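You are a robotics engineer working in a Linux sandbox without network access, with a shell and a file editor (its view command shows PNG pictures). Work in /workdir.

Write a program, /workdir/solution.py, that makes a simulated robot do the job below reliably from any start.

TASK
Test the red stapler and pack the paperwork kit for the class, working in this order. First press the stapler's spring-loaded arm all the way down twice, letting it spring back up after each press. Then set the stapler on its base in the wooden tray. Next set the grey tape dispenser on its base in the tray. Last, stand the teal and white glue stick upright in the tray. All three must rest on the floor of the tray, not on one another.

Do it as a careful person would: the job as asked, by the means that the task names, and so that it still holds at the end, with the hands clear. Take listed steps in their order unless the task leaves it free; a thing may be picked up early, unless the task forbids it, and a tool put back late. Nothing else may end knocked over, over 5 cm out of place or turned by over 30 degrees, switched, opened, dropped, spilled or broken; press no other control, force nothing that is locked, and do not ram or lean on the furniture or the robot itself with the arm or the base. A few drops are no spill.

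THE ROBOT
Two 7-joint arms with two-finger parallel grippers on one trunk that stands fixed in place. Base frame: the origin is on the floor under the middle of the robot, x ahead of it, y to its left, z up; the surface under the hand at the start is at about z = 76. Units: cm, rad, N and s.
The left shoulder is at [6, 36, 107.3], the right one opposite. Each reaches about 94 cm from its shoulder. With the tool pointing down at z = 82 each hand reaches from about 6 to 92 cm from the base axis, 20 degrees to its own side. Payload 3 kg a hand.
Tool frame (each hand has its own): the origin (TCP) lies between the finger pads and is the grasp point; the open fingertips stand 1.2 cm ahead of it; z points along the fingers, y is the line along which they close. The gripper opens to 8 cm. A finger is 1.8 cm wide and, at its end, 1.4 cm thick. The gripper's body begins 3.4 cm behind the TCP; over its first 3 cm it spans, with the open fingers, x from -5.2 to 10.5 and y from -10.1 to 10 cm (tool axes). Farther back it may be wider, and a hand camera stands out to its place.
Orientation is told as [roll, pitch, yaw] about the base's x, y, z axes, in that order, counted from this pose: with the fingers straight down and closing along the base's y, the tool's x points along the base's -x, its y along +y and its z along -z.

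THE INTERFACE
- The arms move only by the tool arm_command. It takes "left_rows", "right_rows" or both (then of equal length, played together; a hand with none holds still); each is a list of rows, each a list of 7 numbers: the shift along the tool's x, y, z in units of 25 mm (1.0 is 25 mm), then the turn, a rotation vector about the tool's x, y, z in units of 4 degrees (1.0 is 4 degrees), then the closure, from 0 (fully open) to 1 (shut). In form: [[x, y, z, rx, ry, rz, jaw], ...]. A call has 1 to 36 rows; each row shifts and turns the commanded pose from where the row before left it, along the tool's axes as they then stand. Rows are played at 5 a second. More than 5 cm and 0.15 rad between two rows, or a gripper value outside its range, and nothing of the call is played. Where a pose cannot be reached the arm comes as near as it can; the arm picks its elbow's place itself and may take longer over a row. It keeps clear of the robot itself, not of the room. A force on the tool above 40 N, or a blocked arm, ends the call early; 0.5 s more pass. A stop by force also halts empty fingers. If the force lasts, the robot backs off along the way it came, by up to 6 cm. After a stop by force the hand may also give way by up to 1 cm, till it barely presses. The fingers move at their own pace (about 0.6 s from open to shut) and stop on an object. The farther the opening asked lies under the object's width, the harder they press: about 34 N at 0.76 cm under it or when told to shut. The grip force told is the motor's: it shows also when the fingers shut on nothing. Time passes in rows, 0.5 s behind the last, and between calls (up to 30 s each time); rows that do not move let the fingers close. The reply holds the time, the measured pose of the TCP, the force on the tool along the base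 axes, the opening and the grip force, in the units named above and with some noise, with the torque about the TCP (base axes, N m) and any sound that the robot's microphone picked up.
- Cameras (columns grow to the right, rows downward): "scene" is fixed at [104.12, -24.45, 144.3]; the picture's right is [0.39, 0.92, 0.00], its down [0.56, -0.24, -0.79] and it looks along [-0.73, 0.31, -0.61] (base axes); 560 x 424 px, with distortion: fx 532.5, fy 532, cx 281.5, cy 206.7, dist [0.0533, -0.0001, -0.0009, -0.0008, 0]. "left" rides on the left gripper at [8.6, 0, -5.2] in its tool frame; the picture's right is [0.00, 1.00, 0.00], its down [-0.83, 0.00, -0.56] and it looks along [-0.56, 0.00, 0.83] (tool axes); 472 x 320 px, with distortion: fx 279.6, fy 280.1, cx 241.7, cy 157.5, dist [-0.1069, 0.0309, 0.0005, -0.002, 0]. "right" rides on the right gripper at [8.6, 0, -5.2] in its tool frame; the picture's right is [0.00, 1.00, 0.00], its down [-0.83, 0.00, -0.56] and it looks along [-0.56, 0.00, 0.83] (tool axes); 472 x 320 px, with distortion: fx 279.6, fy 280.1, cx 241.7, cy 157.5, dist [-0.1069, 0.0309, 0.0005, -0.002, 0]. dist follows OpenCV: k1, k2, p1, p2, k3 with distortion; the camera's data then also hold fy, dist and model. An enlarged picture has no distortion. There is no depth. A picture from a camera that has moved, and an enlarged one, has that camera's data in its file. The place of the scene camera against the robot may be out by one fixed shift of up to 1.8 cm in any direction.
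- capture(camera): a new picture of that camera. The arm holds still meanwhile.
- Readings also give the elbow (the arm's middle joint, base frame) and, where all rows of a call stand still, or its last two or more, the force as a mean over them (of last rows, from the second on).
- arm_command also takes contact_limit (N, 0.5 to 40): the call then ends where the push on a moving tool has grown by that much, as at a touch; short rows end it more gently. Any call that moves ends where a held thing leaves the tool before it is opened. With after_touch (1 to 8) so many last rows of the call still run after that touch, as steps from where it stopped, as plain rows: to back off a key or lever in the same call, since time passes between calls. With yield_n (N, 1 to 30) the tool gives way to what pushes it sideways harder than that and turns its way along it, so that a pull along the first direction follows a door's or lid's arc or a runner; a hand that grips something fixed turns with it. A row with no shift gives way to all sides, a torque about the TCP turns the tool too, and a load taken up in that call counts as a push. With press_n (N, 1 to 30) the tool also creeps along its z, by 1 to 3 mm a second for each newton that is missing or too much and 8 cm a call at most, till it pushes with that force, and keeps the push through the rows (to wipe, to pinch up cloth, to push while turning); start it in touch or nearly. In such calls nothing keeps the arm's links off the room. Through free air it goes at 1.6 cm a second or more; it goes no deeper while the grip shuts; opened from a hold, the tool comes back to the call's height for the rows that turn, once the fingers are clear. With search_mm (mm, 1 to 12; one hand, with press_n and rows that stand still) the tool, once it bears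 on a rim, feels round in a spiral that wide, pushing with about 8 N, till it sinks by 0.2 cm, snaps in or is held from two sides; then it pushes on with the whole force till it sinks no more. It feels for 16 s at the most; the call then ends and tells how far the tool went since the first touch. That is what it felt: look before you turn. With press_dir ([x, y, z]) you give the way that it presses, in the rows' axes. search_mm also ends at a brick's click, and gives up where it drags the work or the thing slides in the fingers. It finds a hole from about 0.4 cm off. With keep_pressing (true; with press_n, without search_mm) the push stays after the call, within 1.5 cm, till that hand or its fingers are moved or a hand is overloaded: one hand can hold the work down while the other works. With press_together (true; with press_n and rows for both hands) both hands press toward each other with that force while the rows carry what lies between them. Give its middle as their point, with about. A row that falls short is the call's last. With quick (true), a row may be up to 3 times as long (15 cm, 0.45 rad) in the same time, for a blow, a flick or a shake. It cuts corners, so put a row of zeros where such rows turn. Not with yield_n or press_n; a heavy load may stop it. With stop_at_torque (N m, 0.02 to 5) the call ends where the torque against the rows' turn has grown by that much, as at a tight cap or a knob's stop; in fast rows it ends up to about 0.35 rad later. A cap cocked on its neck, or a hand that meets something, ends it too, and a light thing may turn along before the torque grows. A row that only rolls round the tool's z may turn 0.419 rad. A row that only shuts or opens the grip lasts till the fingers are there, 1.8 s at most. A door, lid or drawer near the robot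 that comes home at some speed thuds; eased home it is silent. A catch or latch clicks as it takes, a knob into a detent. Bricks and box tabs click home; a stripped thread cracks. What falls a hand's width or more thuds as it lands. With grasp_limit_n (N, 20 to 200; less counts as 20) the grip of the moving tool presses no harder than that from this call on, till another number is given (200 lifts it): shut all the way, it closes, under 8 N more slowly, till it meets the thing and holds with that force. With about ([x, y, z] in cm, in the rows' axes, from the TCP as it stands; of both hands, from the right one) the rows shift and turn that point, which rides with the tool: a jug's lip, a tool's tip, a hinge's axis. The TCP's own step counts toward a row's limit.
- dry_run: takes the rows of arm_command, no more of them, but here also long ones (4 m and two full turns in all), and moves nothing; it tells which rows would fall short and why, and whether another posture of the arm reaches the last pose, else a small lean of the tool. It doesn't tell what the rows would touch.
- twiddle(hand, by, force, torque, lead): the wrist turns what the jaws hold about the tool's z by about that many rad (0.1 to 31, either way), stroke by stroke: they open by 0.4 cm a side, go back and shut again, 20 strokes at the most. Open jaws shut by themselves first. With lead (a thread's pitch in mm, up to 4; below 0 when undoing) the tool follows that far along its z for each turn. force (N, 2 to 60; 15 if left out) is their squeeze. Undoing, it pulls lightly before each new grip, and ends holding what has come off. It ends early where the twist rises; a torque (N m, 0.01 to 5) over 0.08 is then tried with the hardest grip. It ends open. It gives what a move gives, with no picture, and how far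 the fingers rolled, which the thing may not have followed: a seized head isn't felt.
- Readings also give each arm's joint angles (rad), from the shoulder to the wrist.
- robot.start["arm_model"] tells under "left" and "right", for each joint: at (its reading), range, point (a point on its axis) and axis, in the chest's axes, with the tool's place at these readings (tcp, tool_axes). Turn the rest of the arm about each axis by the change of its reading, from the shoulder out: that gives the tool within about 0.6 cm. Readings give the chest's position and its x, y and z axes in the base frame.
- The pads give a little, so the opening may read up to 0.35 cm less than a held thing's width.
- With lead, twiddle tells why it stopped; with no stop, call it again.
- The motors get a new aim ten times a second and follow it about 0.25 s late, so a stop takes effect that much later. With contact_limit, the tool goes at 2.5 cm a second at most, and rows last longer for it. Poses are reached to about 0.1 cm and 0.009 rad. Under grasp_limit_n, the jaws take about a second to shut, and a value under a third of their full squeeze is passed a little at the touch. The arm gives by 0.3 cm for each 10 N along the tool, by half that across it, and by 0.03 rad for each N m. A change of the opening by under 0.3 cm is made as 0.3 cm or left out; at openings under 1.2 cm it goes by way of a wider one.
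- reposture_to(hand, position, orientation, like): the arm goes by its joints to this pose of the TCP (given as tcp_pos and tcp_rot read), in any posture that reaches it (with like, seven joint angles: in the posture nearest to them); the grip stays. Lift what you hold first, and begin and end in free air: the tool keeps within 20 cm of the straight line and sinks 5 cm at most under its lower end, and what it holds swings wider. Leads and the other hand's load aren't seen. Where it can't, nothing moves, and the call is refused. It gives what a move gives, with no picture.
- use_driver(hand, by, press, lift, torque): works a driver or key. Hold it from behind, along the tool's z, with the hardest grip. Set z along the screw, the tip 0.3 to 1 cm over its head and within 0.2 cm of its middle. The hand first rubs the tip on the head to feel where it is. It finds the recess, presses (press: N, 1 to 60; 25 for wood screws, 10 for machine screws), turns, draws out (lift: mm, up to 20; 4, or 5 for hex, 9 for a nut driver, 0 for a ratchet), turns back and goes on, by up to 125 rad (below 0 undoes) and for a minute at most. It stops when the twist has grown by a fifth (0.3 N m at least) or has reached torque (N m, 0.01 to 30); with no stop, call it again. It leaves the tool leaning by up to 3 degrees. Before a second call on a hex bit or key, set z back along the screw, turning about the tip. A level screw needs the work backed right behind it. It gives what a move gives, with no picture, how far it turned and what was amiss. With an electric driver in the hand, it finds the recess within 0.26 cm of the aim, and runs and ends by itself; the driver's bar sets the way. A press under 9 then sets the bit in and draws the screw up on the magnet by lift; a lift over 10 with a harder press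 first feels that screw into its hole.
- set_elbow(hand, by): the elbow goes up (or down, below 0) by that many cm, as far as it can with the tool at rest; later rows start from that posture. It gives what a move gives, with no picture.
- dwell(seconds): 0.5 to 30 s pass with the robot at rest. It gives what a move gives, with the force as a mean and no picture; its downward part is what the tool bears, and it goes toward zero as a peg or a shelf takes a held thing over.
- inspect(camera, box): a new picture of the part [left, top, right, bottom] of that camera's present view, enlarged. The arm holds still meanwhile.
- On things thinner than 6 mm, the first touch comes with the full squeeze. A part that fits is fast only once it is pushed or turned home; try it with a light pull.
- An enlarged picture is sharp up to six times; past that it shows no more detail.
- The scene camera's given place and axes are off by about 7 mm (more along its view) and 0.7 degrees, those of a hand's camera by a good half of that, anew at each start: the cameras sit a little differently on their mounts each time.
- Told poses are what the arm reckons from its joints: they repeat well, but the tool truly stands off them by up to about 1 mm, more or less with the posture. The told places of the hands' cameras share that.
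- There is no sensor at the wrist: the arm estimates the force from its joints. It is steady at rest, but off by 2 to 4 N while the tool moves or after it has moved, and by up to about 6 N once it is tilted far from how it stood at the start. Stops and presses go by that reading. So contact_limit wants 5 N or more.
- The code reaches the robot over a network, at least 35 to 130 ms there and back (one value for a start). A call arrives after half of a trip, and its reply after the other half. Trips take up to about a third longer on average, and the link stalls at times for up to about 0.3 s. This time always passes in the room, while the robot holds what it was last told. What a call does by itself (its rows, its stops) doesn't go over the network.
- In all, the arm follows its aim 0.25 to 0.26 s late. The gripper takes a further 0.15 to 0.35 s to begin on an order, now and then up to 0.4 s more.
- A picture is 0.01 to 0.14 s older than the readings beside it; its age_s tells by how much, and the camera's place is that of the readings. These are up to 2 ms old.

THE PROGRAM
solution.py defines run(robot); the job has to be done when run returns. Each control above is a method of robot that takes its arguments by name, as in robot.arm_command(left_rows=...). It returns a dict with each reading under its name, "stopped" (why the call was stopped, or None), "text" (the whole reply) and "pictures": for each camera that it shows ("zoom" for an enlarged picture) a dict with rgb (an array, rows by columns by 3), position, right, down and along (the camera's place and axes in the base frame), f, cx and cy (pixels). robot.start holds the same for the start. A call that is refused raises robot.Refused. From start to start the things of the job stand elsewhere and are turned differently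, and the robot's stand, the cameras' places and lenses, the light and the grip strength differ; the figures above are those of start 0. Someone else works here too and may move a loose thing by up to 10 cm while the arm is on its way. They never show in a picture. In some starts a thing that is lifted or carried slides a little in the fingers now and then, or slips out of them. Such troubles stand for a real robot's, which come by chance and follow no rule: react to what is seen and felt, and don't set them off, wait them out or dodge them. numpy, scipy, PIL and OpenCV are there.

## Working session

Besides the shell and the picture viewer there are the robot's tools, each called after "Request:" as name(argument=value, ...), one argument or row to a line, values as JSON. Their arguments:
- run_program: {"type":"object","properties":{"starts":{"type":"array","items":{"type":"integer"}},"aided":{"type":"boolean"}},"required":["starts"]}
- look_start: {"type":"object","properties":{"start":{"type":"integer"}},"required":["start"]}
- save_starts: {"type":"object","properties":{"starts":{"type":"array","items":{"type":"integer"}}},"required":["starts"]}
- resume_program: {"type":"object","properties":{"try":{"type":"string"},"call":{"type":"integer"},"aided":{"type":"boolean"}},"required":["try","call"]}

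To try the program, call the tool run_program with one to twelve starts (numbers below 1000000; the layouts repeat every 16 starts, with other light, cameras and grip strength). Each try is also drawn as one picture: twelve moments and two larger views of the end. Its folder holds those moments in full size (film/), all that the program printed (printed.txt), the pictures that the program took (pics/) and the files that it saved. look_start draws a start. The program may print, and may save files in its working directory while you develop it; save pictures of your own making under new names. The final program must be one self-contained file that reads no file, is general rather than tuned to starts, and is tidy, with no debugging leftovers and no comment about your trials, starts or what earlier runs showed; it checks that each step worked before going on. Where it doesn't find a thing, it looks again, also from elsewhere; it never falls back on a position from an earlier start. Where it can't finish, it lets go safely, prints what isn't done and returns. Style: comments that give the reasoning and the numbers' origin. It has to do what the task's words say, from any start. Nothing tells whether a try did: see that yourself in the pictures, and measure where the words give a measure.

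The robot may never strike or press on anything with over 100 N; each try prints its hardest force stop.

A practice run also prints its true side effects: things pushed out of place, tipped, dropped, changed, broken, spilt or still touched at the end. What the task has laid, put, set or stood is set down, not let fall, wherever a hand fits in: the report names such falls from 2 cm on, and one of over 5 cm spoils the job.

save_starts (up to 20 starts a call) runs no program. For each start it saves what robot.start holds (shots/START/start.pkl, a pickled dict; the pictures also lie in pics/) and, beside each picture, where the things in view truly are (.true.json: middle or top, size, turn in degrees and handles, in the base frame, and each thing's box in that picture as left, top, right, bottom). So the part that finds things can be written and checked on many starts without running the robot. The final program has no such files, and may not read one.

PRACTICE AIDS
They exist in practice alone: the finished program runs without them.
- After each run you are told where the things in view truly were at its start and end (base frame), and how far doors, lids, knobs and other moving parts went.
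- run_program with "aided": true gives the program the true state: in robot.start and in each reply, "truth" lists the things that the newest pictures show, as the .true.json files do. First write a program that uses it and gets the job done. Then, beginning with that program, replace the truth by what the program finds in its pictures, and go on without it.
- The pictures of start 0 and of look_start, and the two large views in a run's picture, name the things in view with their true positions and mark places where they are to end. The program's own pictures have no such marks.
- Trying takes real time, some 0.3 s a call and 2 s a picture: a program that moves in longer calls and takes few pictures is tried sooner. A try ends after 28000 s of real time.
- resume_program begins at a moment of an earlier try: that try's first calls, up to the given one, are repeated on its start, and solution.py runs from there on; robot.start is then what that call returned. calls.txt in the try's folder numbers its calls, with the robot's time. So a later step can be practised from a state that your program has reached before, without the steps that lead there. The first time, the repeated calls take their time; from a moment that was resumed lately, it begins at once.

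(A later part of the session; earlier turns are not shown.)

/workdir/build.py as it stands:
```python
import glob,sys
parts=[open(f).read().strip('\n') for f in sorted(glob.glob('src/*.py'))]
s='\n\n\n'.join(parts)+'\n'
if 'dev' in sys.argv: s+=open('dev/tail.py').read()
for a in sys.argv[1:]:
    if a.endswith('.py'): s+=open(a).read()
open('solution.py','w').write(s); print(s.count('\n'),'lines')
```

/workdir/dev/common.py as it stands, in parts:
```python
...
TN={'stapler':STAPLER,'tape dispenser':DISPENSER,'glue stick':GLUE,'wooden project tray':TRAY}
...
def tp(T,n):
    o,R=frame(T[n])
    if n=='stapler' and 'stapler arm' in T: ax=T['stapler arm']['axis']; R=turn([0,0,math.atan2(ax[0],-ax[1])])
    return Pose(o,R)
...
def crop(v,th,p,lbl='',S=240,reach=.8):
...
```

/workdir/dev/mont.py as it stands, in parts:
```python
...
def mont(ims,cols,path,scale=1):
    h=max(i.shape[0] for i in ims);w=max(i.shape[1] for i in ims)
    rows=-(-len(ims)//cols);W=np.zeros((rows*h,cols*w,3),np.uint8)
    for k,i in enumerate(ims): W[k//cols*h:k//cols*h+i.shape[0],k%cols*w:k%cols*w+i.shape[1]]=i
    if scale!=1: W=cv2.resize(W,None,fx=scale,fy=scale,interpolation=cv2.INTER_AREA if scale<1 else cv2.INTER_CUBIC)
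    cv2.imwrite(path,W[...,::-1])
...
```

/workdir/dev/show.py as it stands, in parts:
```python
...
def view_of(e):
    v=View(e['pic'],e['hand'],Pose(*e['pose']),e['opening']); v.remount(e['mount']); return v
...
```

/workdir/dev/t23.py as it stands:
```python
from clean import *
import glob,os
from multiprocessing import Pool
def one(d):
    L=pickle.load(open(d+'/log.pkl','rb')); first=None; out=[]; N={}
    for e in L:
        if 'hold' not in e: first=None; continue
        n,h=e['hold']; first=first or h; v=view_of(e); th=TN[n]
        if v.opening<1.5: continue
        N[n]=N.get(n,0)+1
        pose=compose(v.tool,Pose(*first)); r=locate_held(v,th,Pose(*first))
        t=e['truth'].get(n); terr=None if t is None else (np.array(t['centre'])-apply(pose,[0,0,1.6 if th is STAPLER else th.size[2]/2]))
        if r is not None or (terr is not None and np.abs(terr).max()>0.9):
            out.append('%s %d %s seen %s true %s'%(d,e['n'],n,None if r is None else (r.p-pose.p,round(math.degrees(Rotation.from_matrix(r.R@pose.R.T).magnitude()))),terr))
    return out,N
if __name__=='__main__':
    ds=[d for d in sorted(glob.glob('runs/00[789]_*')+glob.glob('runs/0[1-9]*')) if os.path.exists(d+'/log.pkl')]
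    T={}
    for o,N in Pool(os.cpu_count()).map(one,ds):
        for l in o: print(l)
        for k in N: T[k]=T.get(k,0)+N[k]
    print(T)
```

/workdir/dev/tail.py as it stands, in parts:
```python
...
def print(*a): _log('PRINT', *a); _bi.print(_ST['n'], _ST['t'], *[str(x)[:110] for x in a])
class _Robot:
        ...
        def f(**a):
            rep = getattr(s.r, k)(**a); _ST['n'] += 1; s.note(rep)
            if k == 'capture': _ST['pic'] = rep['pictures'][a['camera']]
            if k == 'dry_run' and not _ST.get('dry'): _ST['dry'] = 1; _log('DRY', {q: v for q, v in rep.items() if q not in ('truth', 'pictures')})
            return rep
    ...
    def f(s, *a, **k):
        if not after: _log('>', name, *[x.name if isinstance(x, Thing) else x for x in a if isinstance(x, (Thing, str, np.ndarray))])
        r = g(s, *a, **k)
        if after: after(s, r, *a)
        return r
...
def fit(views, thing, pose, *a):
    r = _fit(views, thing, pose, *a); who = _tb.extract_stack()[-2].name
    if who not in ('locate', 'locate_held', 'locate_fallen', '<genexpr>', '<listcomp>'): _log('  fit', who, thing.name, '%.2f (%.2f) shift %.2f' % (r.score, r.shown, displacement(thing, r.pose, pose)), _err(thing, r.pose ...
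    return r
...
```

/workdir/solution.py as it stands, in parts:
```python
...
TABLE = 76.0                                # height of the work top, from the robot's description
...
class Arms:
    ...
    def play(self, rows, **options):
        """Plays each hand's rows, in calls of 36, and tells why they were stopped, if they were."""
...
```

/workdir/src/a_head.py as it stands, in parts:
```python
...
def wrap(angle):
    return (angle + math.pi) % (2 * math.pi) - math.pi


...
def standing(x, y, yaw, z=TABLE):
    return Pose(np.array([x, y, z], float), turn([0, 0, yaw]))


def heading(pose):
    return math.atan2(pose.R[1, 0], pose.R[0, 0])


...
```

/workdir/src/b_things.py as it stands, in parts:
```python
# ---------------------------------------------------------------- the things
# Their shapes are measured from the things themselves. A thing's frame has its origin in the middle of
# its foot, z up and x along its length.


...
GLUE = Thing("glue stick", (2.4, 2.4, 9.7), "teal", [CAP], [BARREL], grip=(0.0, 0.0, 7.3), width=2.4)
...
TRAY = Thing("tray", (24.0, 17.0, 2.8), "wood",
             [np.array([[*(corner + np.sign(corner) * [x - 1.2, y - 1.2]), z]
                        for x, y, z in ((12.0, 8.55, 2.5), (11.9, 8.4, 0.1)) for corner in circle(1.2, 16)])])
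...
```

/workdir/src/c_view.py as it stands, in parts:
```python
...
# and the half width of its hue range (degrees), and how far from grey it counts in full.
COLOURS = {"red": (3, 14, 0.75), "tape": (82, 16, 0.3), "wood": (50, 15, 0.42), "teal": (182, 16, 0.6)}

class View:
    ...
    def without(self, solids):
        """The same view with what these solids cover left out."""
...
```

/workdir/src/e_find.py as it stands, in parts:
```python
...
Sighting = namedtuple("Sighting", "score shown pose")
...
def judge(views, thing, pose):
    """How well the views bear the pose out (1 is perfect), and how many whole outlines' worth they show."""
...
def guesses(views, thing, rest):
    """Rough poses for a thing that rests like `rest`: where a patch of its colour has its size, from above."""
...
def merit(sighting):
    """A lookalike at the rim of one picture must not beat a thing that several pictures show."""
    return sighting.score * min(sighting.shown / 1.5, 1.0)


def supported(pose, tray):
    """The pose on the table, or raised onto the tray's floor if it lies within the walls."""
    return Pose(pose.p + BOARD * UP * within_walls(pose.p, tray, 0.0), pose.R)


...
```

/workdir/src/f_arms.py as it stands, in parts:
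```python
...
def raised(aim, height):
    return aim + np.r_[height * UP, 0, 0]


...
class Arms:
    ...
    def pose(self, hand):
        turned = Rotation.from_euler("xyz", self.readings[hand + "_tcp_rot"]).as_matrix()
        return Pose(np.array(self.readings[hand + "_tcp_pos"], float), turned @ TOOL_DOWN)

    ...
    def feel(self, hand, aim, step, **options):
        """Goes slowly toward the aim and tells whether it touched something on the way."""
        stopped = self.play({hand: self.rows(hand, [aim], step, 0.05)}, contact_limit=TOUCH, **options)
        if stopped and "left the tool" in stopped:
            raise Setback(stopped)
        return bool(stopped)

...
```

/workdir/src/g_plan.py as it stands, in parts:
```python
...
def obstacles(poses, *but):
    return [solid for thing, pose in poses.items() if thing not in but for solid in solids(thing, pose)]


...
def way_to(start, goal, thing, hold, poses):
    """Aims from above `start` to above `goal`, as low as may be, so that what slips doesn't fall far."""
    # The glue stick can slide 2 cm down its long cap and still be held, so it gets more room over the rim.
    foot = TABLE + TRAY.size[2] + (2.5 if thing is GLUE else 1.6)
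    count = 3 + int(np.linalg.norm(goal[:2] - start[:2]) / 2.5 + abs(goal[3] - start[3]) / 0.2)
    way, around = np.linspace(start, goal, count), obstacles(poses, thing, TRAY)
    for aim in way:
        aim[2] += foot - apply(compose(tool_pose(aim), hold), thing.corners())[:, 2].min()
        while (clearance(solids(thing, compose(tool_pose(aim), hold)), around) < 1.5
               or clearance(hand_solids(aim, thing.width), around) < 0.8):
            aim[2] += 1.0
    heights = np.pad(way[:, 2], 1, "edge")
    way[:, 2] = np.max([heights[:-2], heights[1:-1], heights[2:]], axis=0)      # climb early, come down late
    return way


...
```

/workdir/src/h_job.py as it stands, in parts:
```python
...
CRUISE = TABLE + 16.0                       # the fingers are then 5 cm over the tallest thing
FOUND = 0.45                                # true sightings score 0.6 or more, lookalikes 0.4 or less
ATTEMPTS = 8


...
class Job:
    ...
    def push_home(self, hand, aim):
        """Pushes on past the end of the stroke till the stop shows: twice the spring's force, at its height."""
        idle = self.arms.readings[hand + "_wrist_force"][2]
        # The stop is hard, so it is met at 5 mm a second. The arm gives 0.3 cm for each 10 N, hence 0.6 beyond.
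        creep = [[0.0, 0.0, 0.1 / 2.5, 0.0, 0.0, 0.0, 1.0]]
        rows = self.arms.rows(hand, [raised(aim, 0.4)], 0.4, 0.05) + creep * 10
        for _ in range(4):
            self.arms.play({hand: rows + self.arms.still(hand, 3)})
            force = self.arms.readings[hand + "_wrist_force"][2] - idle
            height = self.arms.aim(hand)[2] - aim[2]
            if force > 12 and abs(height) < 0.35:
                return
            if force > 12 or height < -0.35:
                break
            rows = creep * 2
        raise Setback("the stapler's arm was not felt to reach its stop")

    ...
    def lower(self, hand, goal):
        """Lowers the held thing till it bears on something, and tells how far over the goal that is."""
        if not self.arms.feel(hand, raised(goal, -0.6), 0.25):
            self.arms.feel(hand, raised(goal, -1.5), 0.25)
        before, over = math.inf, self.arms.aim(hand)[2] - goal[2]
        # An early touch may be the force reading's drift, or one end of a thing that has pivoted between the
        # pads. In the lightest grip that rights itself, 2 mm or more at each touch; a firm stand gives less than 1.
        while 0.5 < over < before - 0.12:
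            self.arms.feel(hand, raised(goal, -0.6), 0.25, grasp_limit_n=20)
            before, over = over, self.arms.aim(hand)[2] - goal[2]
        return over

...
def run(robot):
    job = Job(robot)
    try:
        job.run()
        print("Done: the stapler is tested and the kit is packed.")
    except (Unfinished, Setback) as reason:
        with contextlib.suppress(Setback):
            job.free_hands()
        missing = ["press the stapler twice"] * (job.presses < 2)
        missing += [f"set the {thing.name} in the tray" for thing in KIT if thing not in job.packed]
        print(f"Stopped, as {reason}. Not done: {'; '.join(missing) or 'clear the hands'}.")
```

```bash
cd /workdir && cat > dev/t27.py <<'E'
# margins between true and best wrong sighting, all things, all multi-view groups
from show import *
import glob,os
from multiprocessing import Pool
def one(d):
    L=pickle.load(open(d+'/log.pkl','rb')); mount={e['hand']:e['mount'] for e in L}; out=[]
    if 'stapler' not in L[5]['truth']: return out
    groups=[L[:6]]; cur=[]
    for e in L[6:]:
        if e['tag']=='look_round': cur.append(e)
        if len(cur)==3 or (cur and e['tag']!='look_round'): groups.append(cur); cur=[]
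    for g in groups[:1]+groups[1:][-1:]+groups[1:-1][:1]:
        V=[view_of({**e,'mount':mount[e['hand']]}) for e in g]; T=g[-1]['truth']
        if len(set(TN)&set(T))<4: continue
        tray=tp(T,'wooden project tray')
        for n,th in TN.items():
            if T[n]['tilt']>1: continue
            p=tp(T,n); W=[v.without(pt for pt,_ in obstacles({TN[k]:tp(T,k) for k in TN},TRAY)) for v in V] if th is TRAY else V
            s=fit(W,th,p)
            if s.shown<(1 if th is TRAY else 1.5): continue
            fs=[fit(W,th,q if th is TRAY else supported(q,tray)) for q in guesses(V,th,standing(0,0,0))]
            wrong=lambda x: np.linalg.norm(x.pose.p-p.p)>2 or (th is not GLUE and abs(math.sin((heading(x.pose)-heading(p))/(1 if th is TRAY else 2)))>.2)
            b=max([x for x in fs if wrong(x)]+[Sighting(0,0,p)],key=merit); r=max([merit(x) for x in fs if not wrong(x)]+[0])
            out.append((n,d[5:],g[-1]['n'],merit(s),r,merit(b),np.linalg.norm(b.pose.p-p.p),math.degrees(abs(wrap(heading(b.pose)-heading(p))))))
    return out
if __name__=='__main__':
    ds=[d for d in sorted(glob.glob('runs/009_*')+glob.glob('runs/010_*')+glob.glob('runs/02*')) if os.path.exists(d+'/log.pkl')]
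    R=[x for r in Pool(2).map(one,ds) for x in r]; pickle.dump(R,open('dev/t27.pkl','wb'))
    for n in TN:
        A=[x for x in R if x[0]==n]; M=np.array([x[3:6] for x in A]); print(n,len(A),'true',np.percentile(M[:,1],[0,3,10,50]),'wrong',np.percentile(M[:,2],[50,90,100]))
        for x in sorted(A,key=lambda x:x[4]-x[5])[:5]: print('   %s %d true %.2f found %.2f wrong %.2f off %.1f cm %.0f deg'%x[1:])
E
time python3 dev/t27.py
```

```text
stapler 104 true [0.78 0.8  0.84 0.91] wrong [0.46 0.55 0.64]
   022_start139 9 true 0.86 found 0.86 wrong 0.60 off 0.2 cm 175 deg
   021_start131 20 true 0.84 found 0.84 wrong 0.59 off 0.8 cm 179 deg
   009_start11 9 true 0.93 found 0.93 wrong 0.64 off 0.2 cm 175 deg
   021_start122 9 true 0.83 found 0.83 wrong 0.54 off 0.2 cm 175 deg
   021_start121 9 true 0.86 found 0.86 wrong 0.56 off 0.4 cm 178 deg
tape dispenser 98 true [0.   0.51 0.59 0.74] wrong [0.23 0.41 0.55]
   021_start122 108 true 0.20 found 0.00 wrong 0.05 off 35.8 cm 6 deg
   021_start122 9 true 0.65 found 0.65 wrong 0.51 off 1.0 cm 180 deg
   021_start122 118 true 0.34 found 0.34 wrong 0.20 off 0.5 cm 175 deg
   021_start131 9 true 0.76 found 0.75 wrong 0.55 off 0.8 cm 179 deg
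   022_start132 110 true 0.43 found 0.43 wrong 0.23 off 5.4 cm 179 deg
glue stick 100 true [0.31 0.49 0.63 0.87] wrong [0.03 0.21 0.41]
   021_start131 9 true 0.31 found 0.31 wrong 0.20 off 57.3 cm 154 deg
   021_start121 9 true 0.50 found 0.49 wrong 0.21 off 39.6 cm 104 deg
   020_start117 9 true 0.42 found 0.41 wrong 0.02 off 20.6 cm 76 deg
   022_start132 110 true 0.44 found 0.44 wrong 0.02 off 33.9 cm 4 deg
   022_start135 9 true 0.85 found 0.84 wrong 0.41 off 80.8 cm 77 deg
wooden project tray 110 true [0.  0.  0.  0.8] wrong [0.24 0.36 0.56]
   021_start131 20 true 0.83 found 0.00 wrong 0.56 off 5.0 cm 91 deg
   009_start10 107 true 0.97 found 0.00 wrong 0.45 off 3.2 cm 0 deg
   020_start113 100 true 0.84 found 0.00 wrong 0.43 off 4.8 cm 90 deg
   009_start21 120 true 0.96 found 0.00 wrong 0.42 off 2.4 cm 0 deg
   009_start21 67 true 0.88 found 0.00 wrong 0.42 off 4.7 cm 90 deg
real	1m8.569s
user	2m11.324s
sys	0m1.126s
```

```bash
cd /workdir && cat > dev/t28.py <<'E'
from show import *
R=pickle.load(open('dev/t27.pkl','rb')); A=[x for x in R if x[0].startswith('wood') and x[2]==9]
for x in sorted(A,key=lambda x:x[4]-x[5])[:4]: print('   %s %d true %.2f found %.2f wrong %.2f off %.1f cm %.0f deg'%x[1:])
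ims=[]
for d,ns,n in (('021_start122',(102,105,108),'tape dispenser'),('021_start131',(2,3,5,6,8,9),'glue stick')):
    L=pickle.load(open('runs/'+d+'/log.pkl','rb')); mount={e['hand']:e['mount'] for e in L}
    for e in L:
        if e['n'] in ns:
            v=view_of({**e,'mount':mount[e['hand']]}); T=[x for x in L if x['n']==ns[-1]][0]['truth']; p=tp(T,n); j=judge([v],TN[n],p); c=crop(v,TN[n],p,'%d %.2f(%.1f)'%(e['n'],j.score,j.shown),200)
            if c is not None: ims.append(c)
mont(ims,8,'pics/m.png',1)
E
python3 dev/t28.py
```

```text
   021_start126 9 true 0.80 found 0.80 wrong 0.34 off 9.9 cm 180 deg
   010_start12 9 true 0.81 found 0.81 wrong 0.34 off 10.7 cm 178 deg
   009_start12 9 true 0.81 found 0.81 wrong 0.34 off 10.7 cm 178 deg
   009_start14 9 true 0.76 found 0.76 wrong 0.28 off 10.8 cm 179 deg
```

View /workdir/pics/m.png

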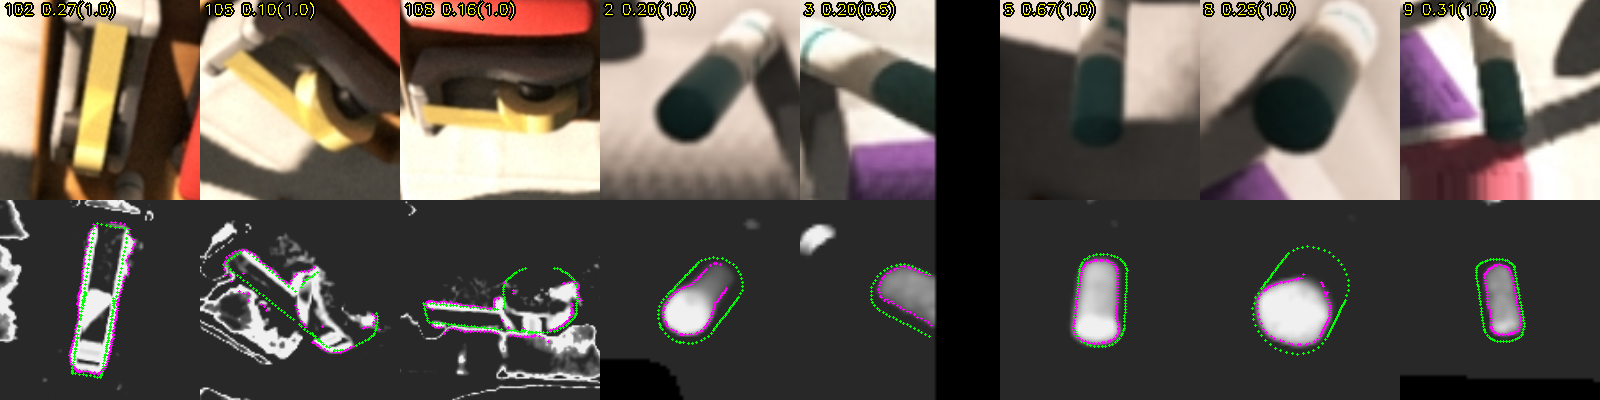

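```bash
cd /workdir && cat > dev/t29.py <<'E'
from show import *
import glob,os
from multiprocessing import Pool
VAR={'tape dispenser':[('tape',x) for x in ((82,16,.3),(80,19,.3),(78,19,.3),(80,22,.3),(80,19,.38))],'glue stick':[('teal',x) for x in ((182,16,.6),(182,16,.5),(182,16,.42),(182,20,.45))]}
def one(d):
    L=pickle.load(open(d+'/log.pkl','rb')); mount={e['hand']:e['mount'] for e in L}; out=[]
    if 'stapler' not in L[5]['truth']: return out
    groups=[L[:6]]; cur=[]
    for e in L[6:]:
        if e['tag']=='look_round': cur.append(e)
        if len(cur)==3 or (cur and e['tag']!='look_round'): groups.append(cur); cur=[]
    for g in groups[:1]+groups[1:][-2:]:
        V=[view_of({**e,'mount':mount[e['hand']]}) for e in g]; T=g[-1]['truth']
        if len(set(TN)&set(T))<4: continue
        tray=tp(T,'wooden project tray')
        for n in VAR:
            th=TN[n]; p=tp(T,n); row=[]
            if T[n]['tilt']>1 or judge(V,th,p).shown<1.5: continue
            for key,par in VAR[n]:
                old=dict(COLOURS); COLOURS.clear(); COLOURS[key]=par
                for v in V: v.maps={}
                s=fit(V,th,p); fs=[fit(V,th,supported(q,tray)) for q in guesses(V,th,standing(0,0,0))]
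                wrong=lambda x: np.linalg.norm(x.pose.p-p.p)>2 or (th is not GLUE and abs(math.sin((heading(x.pose)-heading(p))/2))>.2)
                row.append((s.score,max([merit(x) for x in fs if wrong(x)]+[0]),np.linalg.norm(s.pose.p-p.p)))
                COLOURS.update(old)
            for v in V: v.maps={}
            out.append((n,row))
    return out
if __name__=='__main__':
    ds=[d for d in sorted(glob.glob('runs/009_*')+glob.glob('runs/010_*')+glob.glob('runs/02*')) if os.path.exists(d+'/log.pkl')]
    R=[x for r in Pool(2).map(one,ds) for x in r]
    for n in VAR:
        A=np.array([r for m,r in R if m==n]); print(n,len(A))
        for k,v in enumerate(VAR[n]): print(v,'true',np.percentile(A[:,k,0],[1,3,10,50]),'wrong',np.percentile(A[:,k,1],[90,100]),'margin',np.percentile(A[:,k,0]-A[:,k,1],[1,3,10]),'err',np.percentile(A[:,k,2],[50,95]))
E
time python3 dev/t29.py
```

```text
tape dispenser 101
('tape', (82, 16, 0.3)) true [0.34 0.45 0.59 0.74] wrong [0.41 0.55] margin [0.14 0.21 0.3 ] err [0.15 0.35]
('tape', (80, 19, 0.3)) true [0.32 0.42 0.6  0.73] wrong [0.4  0.49] margin [0.18 0.22 0.28] err [0.15 0.36]
('tape', (78, 19, 0.3)) true [0.29 0.42 0.58 0.71] wrong [0.4  0.49] margin [0.12 0.18 0.29] err [0.15 0.37]
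('tape', (80, 22, 0.3)) true [0.29 0.41 0.55 0.71] wrong [0.41 0.52] margin [0.05 0.17 0.26] err [0.15 0.37]
('tape', (80, 19, 0.38)) true [0.33 0.38 0.58 0.71] wrong [0.39 0.51] margin [0.11 0.18 0.26] err [0.14 0.3 ]
glue stick 107
('teal', (182, 16, 0.6)) true [0.43 0.5  0.62 0.87] wrong [0.21 0.41] margin [0.3  0.42 0.56] err [0.19 0.34]
('teal', (182, 16, 0.5)) true [0.54 0.62 0.74 0.91] wrong [0.22 0.38] margin [0.4  0.53 0.6 ] err [0.19 0.34]
('teal', (182, 16, 0.42)) true [0.57 0.68 0.8  0.91] wrong [0.24 0.34] margin [0.52 0.56 0.64] err [0.18 0.35]
('teal', (182, 20, 0.45)) true [0.56 0.65 0.78 0.91] wrong [0.25 0.35] margin [0.47 0.55 0.63] err [0.18 0.35]
real	3m38.635s
user	7m6.384s
sys	0m1.982s
```

```bash
cd /workdir && python3 - <<'E'
def rep(a,b):
    global s
    assert s.count(a)==1,(a,s.count(a)); s=s.replace(a,b)
p='src/c_view.py'; s=open(p).read()
rep('"teal": (182, 16, 0.6)','"teal": (182, 16, 0.42)')
open(p,'w').write(s)
p='src/h_job.py'; s=open(p).read()
rep('''        if not self.arms.feel(hand, raised(goal, -0.6), 0.25):
            self.arms.feel(hand, raised(goal, -1.5), 0.25)
''','''        # The floor is hard, so it is met at 5 mm a second, like the stapler's stop.
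        if not self.arms.feel(hand, raised(goal, 0.5), 0.25):
            self.arms.feel(hand, raised(goal, -1.5), 0.1)
''')
open(p,'w').write(s)
E
sed -i "s#glob.glob('runs/00\[789\]_\*')+glob.glob('runs/0\[1-9\]\*')#glob.glob('runs/00[789]_*')+glob.glob('runs/01[0-7]*')+glob.glob('runs/02*')#" dev/t23.py; python3 dev/t23.py; python3 build.py dev
```

```text
runs/009_start16 123 glue stick seen (array([-0.12,  0.21, -2.61]), 0) true [-0.07 -0.13 -2.83]
runs/009_start16 125 glue stick seen (array([-0.1 ,  0.21, -2.6 ]), 0) true [-0.03 -0.12 -2.78]
runs/009_start16 127 glue stick seen (array([-0.11,  0.29, -2.54]), 0) true [-0.1  -0.06 -2.79]
runs/009_start16 129 glue stick seen (array([-0.04,  0.12, -2.71]), 0) true [-0.02 -0.1  -2.77]
runs/011_start7 253 glue stick seen (array([-0.12, -0.02, -1.42]), 0) true [ 0.09  0.11 -1.55]
runs/011_start7 255 glue stick seen (array([-0.02,  0.05, -1.42]), 0) true [ 0.09  0.12 -1.55]
runs/011_start7 257 glue stick seen None true [ 0.06  0.06 -1.55]
runs/011_start7 259 glue stick seen (array([-0.1 , -0.01, -1.33]), 0) true [ 0.1   0.12 -1.54]
runs/021_start122 86 glue stick seen (array([ 0.02,  0.04, -3.06]), 0) true [-0.01  0.11 -3.01]
runs/021_start122 88 glue stick seen (array([ 0.1 , -0.01, -3.09]), 0) true [-0.08  0.09 -2.89]
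runs/021_start122 90 glue stick seen (array([ 0.03, -0.06, -3.08]), 0) true [-0.11  0.07 -3.01]
runs/021_start122 92 glue stick seen (array([ 0.24, -0.12, -3.31]), 0) true [-0.09  0.09 -2.98]
runs/021_start129 111 glue stick seen (array([-0.04, -0.02, -1.87]), 0) true [-0.07 -0.02 -1.68]
runs/021_start129 113 glue stick seen (array([-0.09,  0.01, -1.74]), 0) true [-0.02 -0.05 -1.67]
runs/021_start129 115 glue stick seen (array([-0.06,  0.02, -1.76]), 0) true [-0.03  0.04 -1.65]
runs/021_start129 117 glue stick seen (array([-0.07,  0.01, -1.75]), 0) true [-0.02 -0.01 -1.64]
{'stapler': 232, 'tape dispenser': 256, 'glue stick': 215}
1379 lines
```

```bash
cd /workdir && python3 - <<'E'
def rep(a,b):
    global s
    assert s.count(a)==1,(a,s.count(a)); s=s.replace(a,b)
p='src/g_plan.py'; s=open(p).read()
rep('''    # The glue stick can slide 2 cm down its long cap and still be held, so it gets more room over the rim.
    foot = TABLE + TRAY.size[2] + (2.5 if thing is GLUE else 1.6)
''','''    # The room over the rim is what a thing can slide and still be held: the glue stick's long cap allows more.
    foot = TABLE + TRAY.size[2] + (3.2 if thing is GLUE else 1.6)
''')
open(p,'w').write(s)
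p='src/b_things.py'; s=open(p).read()
rep('''# Their shapes are measured from the things themselves. A thing's frame has its origin in the middle of
# its foot, z up and x along its length.
''','''# The numbers here are the things' own dimensions; where they stand is found anew each time. A thing's frame
# has its origin in the middle of its foot, z up and x along its length.
''')
open(p,'w').write(s)
p='src/h_job.py'; s=open(p).read()
rep('''FOUND = 0.45                                # true sightings score 0.6 or more, lookalikes 0.4 or less
ATTEMPTS = 8
''','''FOUND = 0.45                                # about half of an outline must fit: shade and glints may hide the rest
ATTEMPTS = 10                               # for each step; ample for several mishaps, yet it ends within minutes
''')
rep('''"""Pushes on past the end of the stroke till the stop shows: twice the spring's force, at its height."""''',
    '''"""Pushes till the stop shows: at the stroke's end, and with 12 N, which is twice the spring's force."""''')
rep('''        # pads. In the lightest grip that rights itself, 2 mm or more at each touch; a firm stand gives less than 1.
''','''        # pads. That rights itself in the lightest grip, so it is touched down again for as long as it sinks by
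        # more than the arm's own 1 mm of play.
''')
rep('''        print(f"Stopped, as {reason}. Not done: {'; '.join(missing) or 'clear the hands'}.")''',
    '''        print(f"Stopped, as {reason}. Not done: {'; '.join(missing) or 'the last check of the tray'}.")''')
open(p,'w').write(s)
E
python3 build.py && awk 'length>120{print FILENAME": "FNR": "length}' solution.py; python3 -m pyflakes solution.py 2>&1 | head; python3 - <<'E'
import ast,re
s=open('/workdir/solution.py').read(); t=ast.parse(s)
names=set()
for n in ast.walk(t):
    if isinstance(n,(ast.FunctionDef,ast.ClassDef)): names.add(n.name)
for n in t.body:
    if isinstance(n,ast.Assign):
        names|={x.id for tg in n.targets for x in ast.walk(tg) if isinstance(x,ast.Name)}
    if isinstance(n,(ast.Import,ast.ImportFrom)): names|={(a.asname or a.name) for a in n.names}
print('used once:',[n for n in names if len(re.findall(r'\b'+n+r'\b',s))<2])
print([l for l in s.split('\n') if re.search(r'trial|\bstart \d|earlier run|debug|TODO|measured',l)])
E
cat build.py
```

```text
1306 lines
python3.13: No module named pyflakes
used once: []
['    """The least gap between two sets of solids, measured along their own axes; below 0 they overlap."""']
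import glob,sys
parts=[open(f).read().strip('\n') for f in sorted(glob.glob('src/*.py'))]
s='\n\n\n'.join(parts)+'\n'
if 'dev' in sys.argv: s+=open('dev/tail.py').read()
for a in sys.argv[1:]:
    if a.endswith('.py'): s+=open(a).read()
open('solution.py','w').write(s); print(s.count('\n'),'lines')
```

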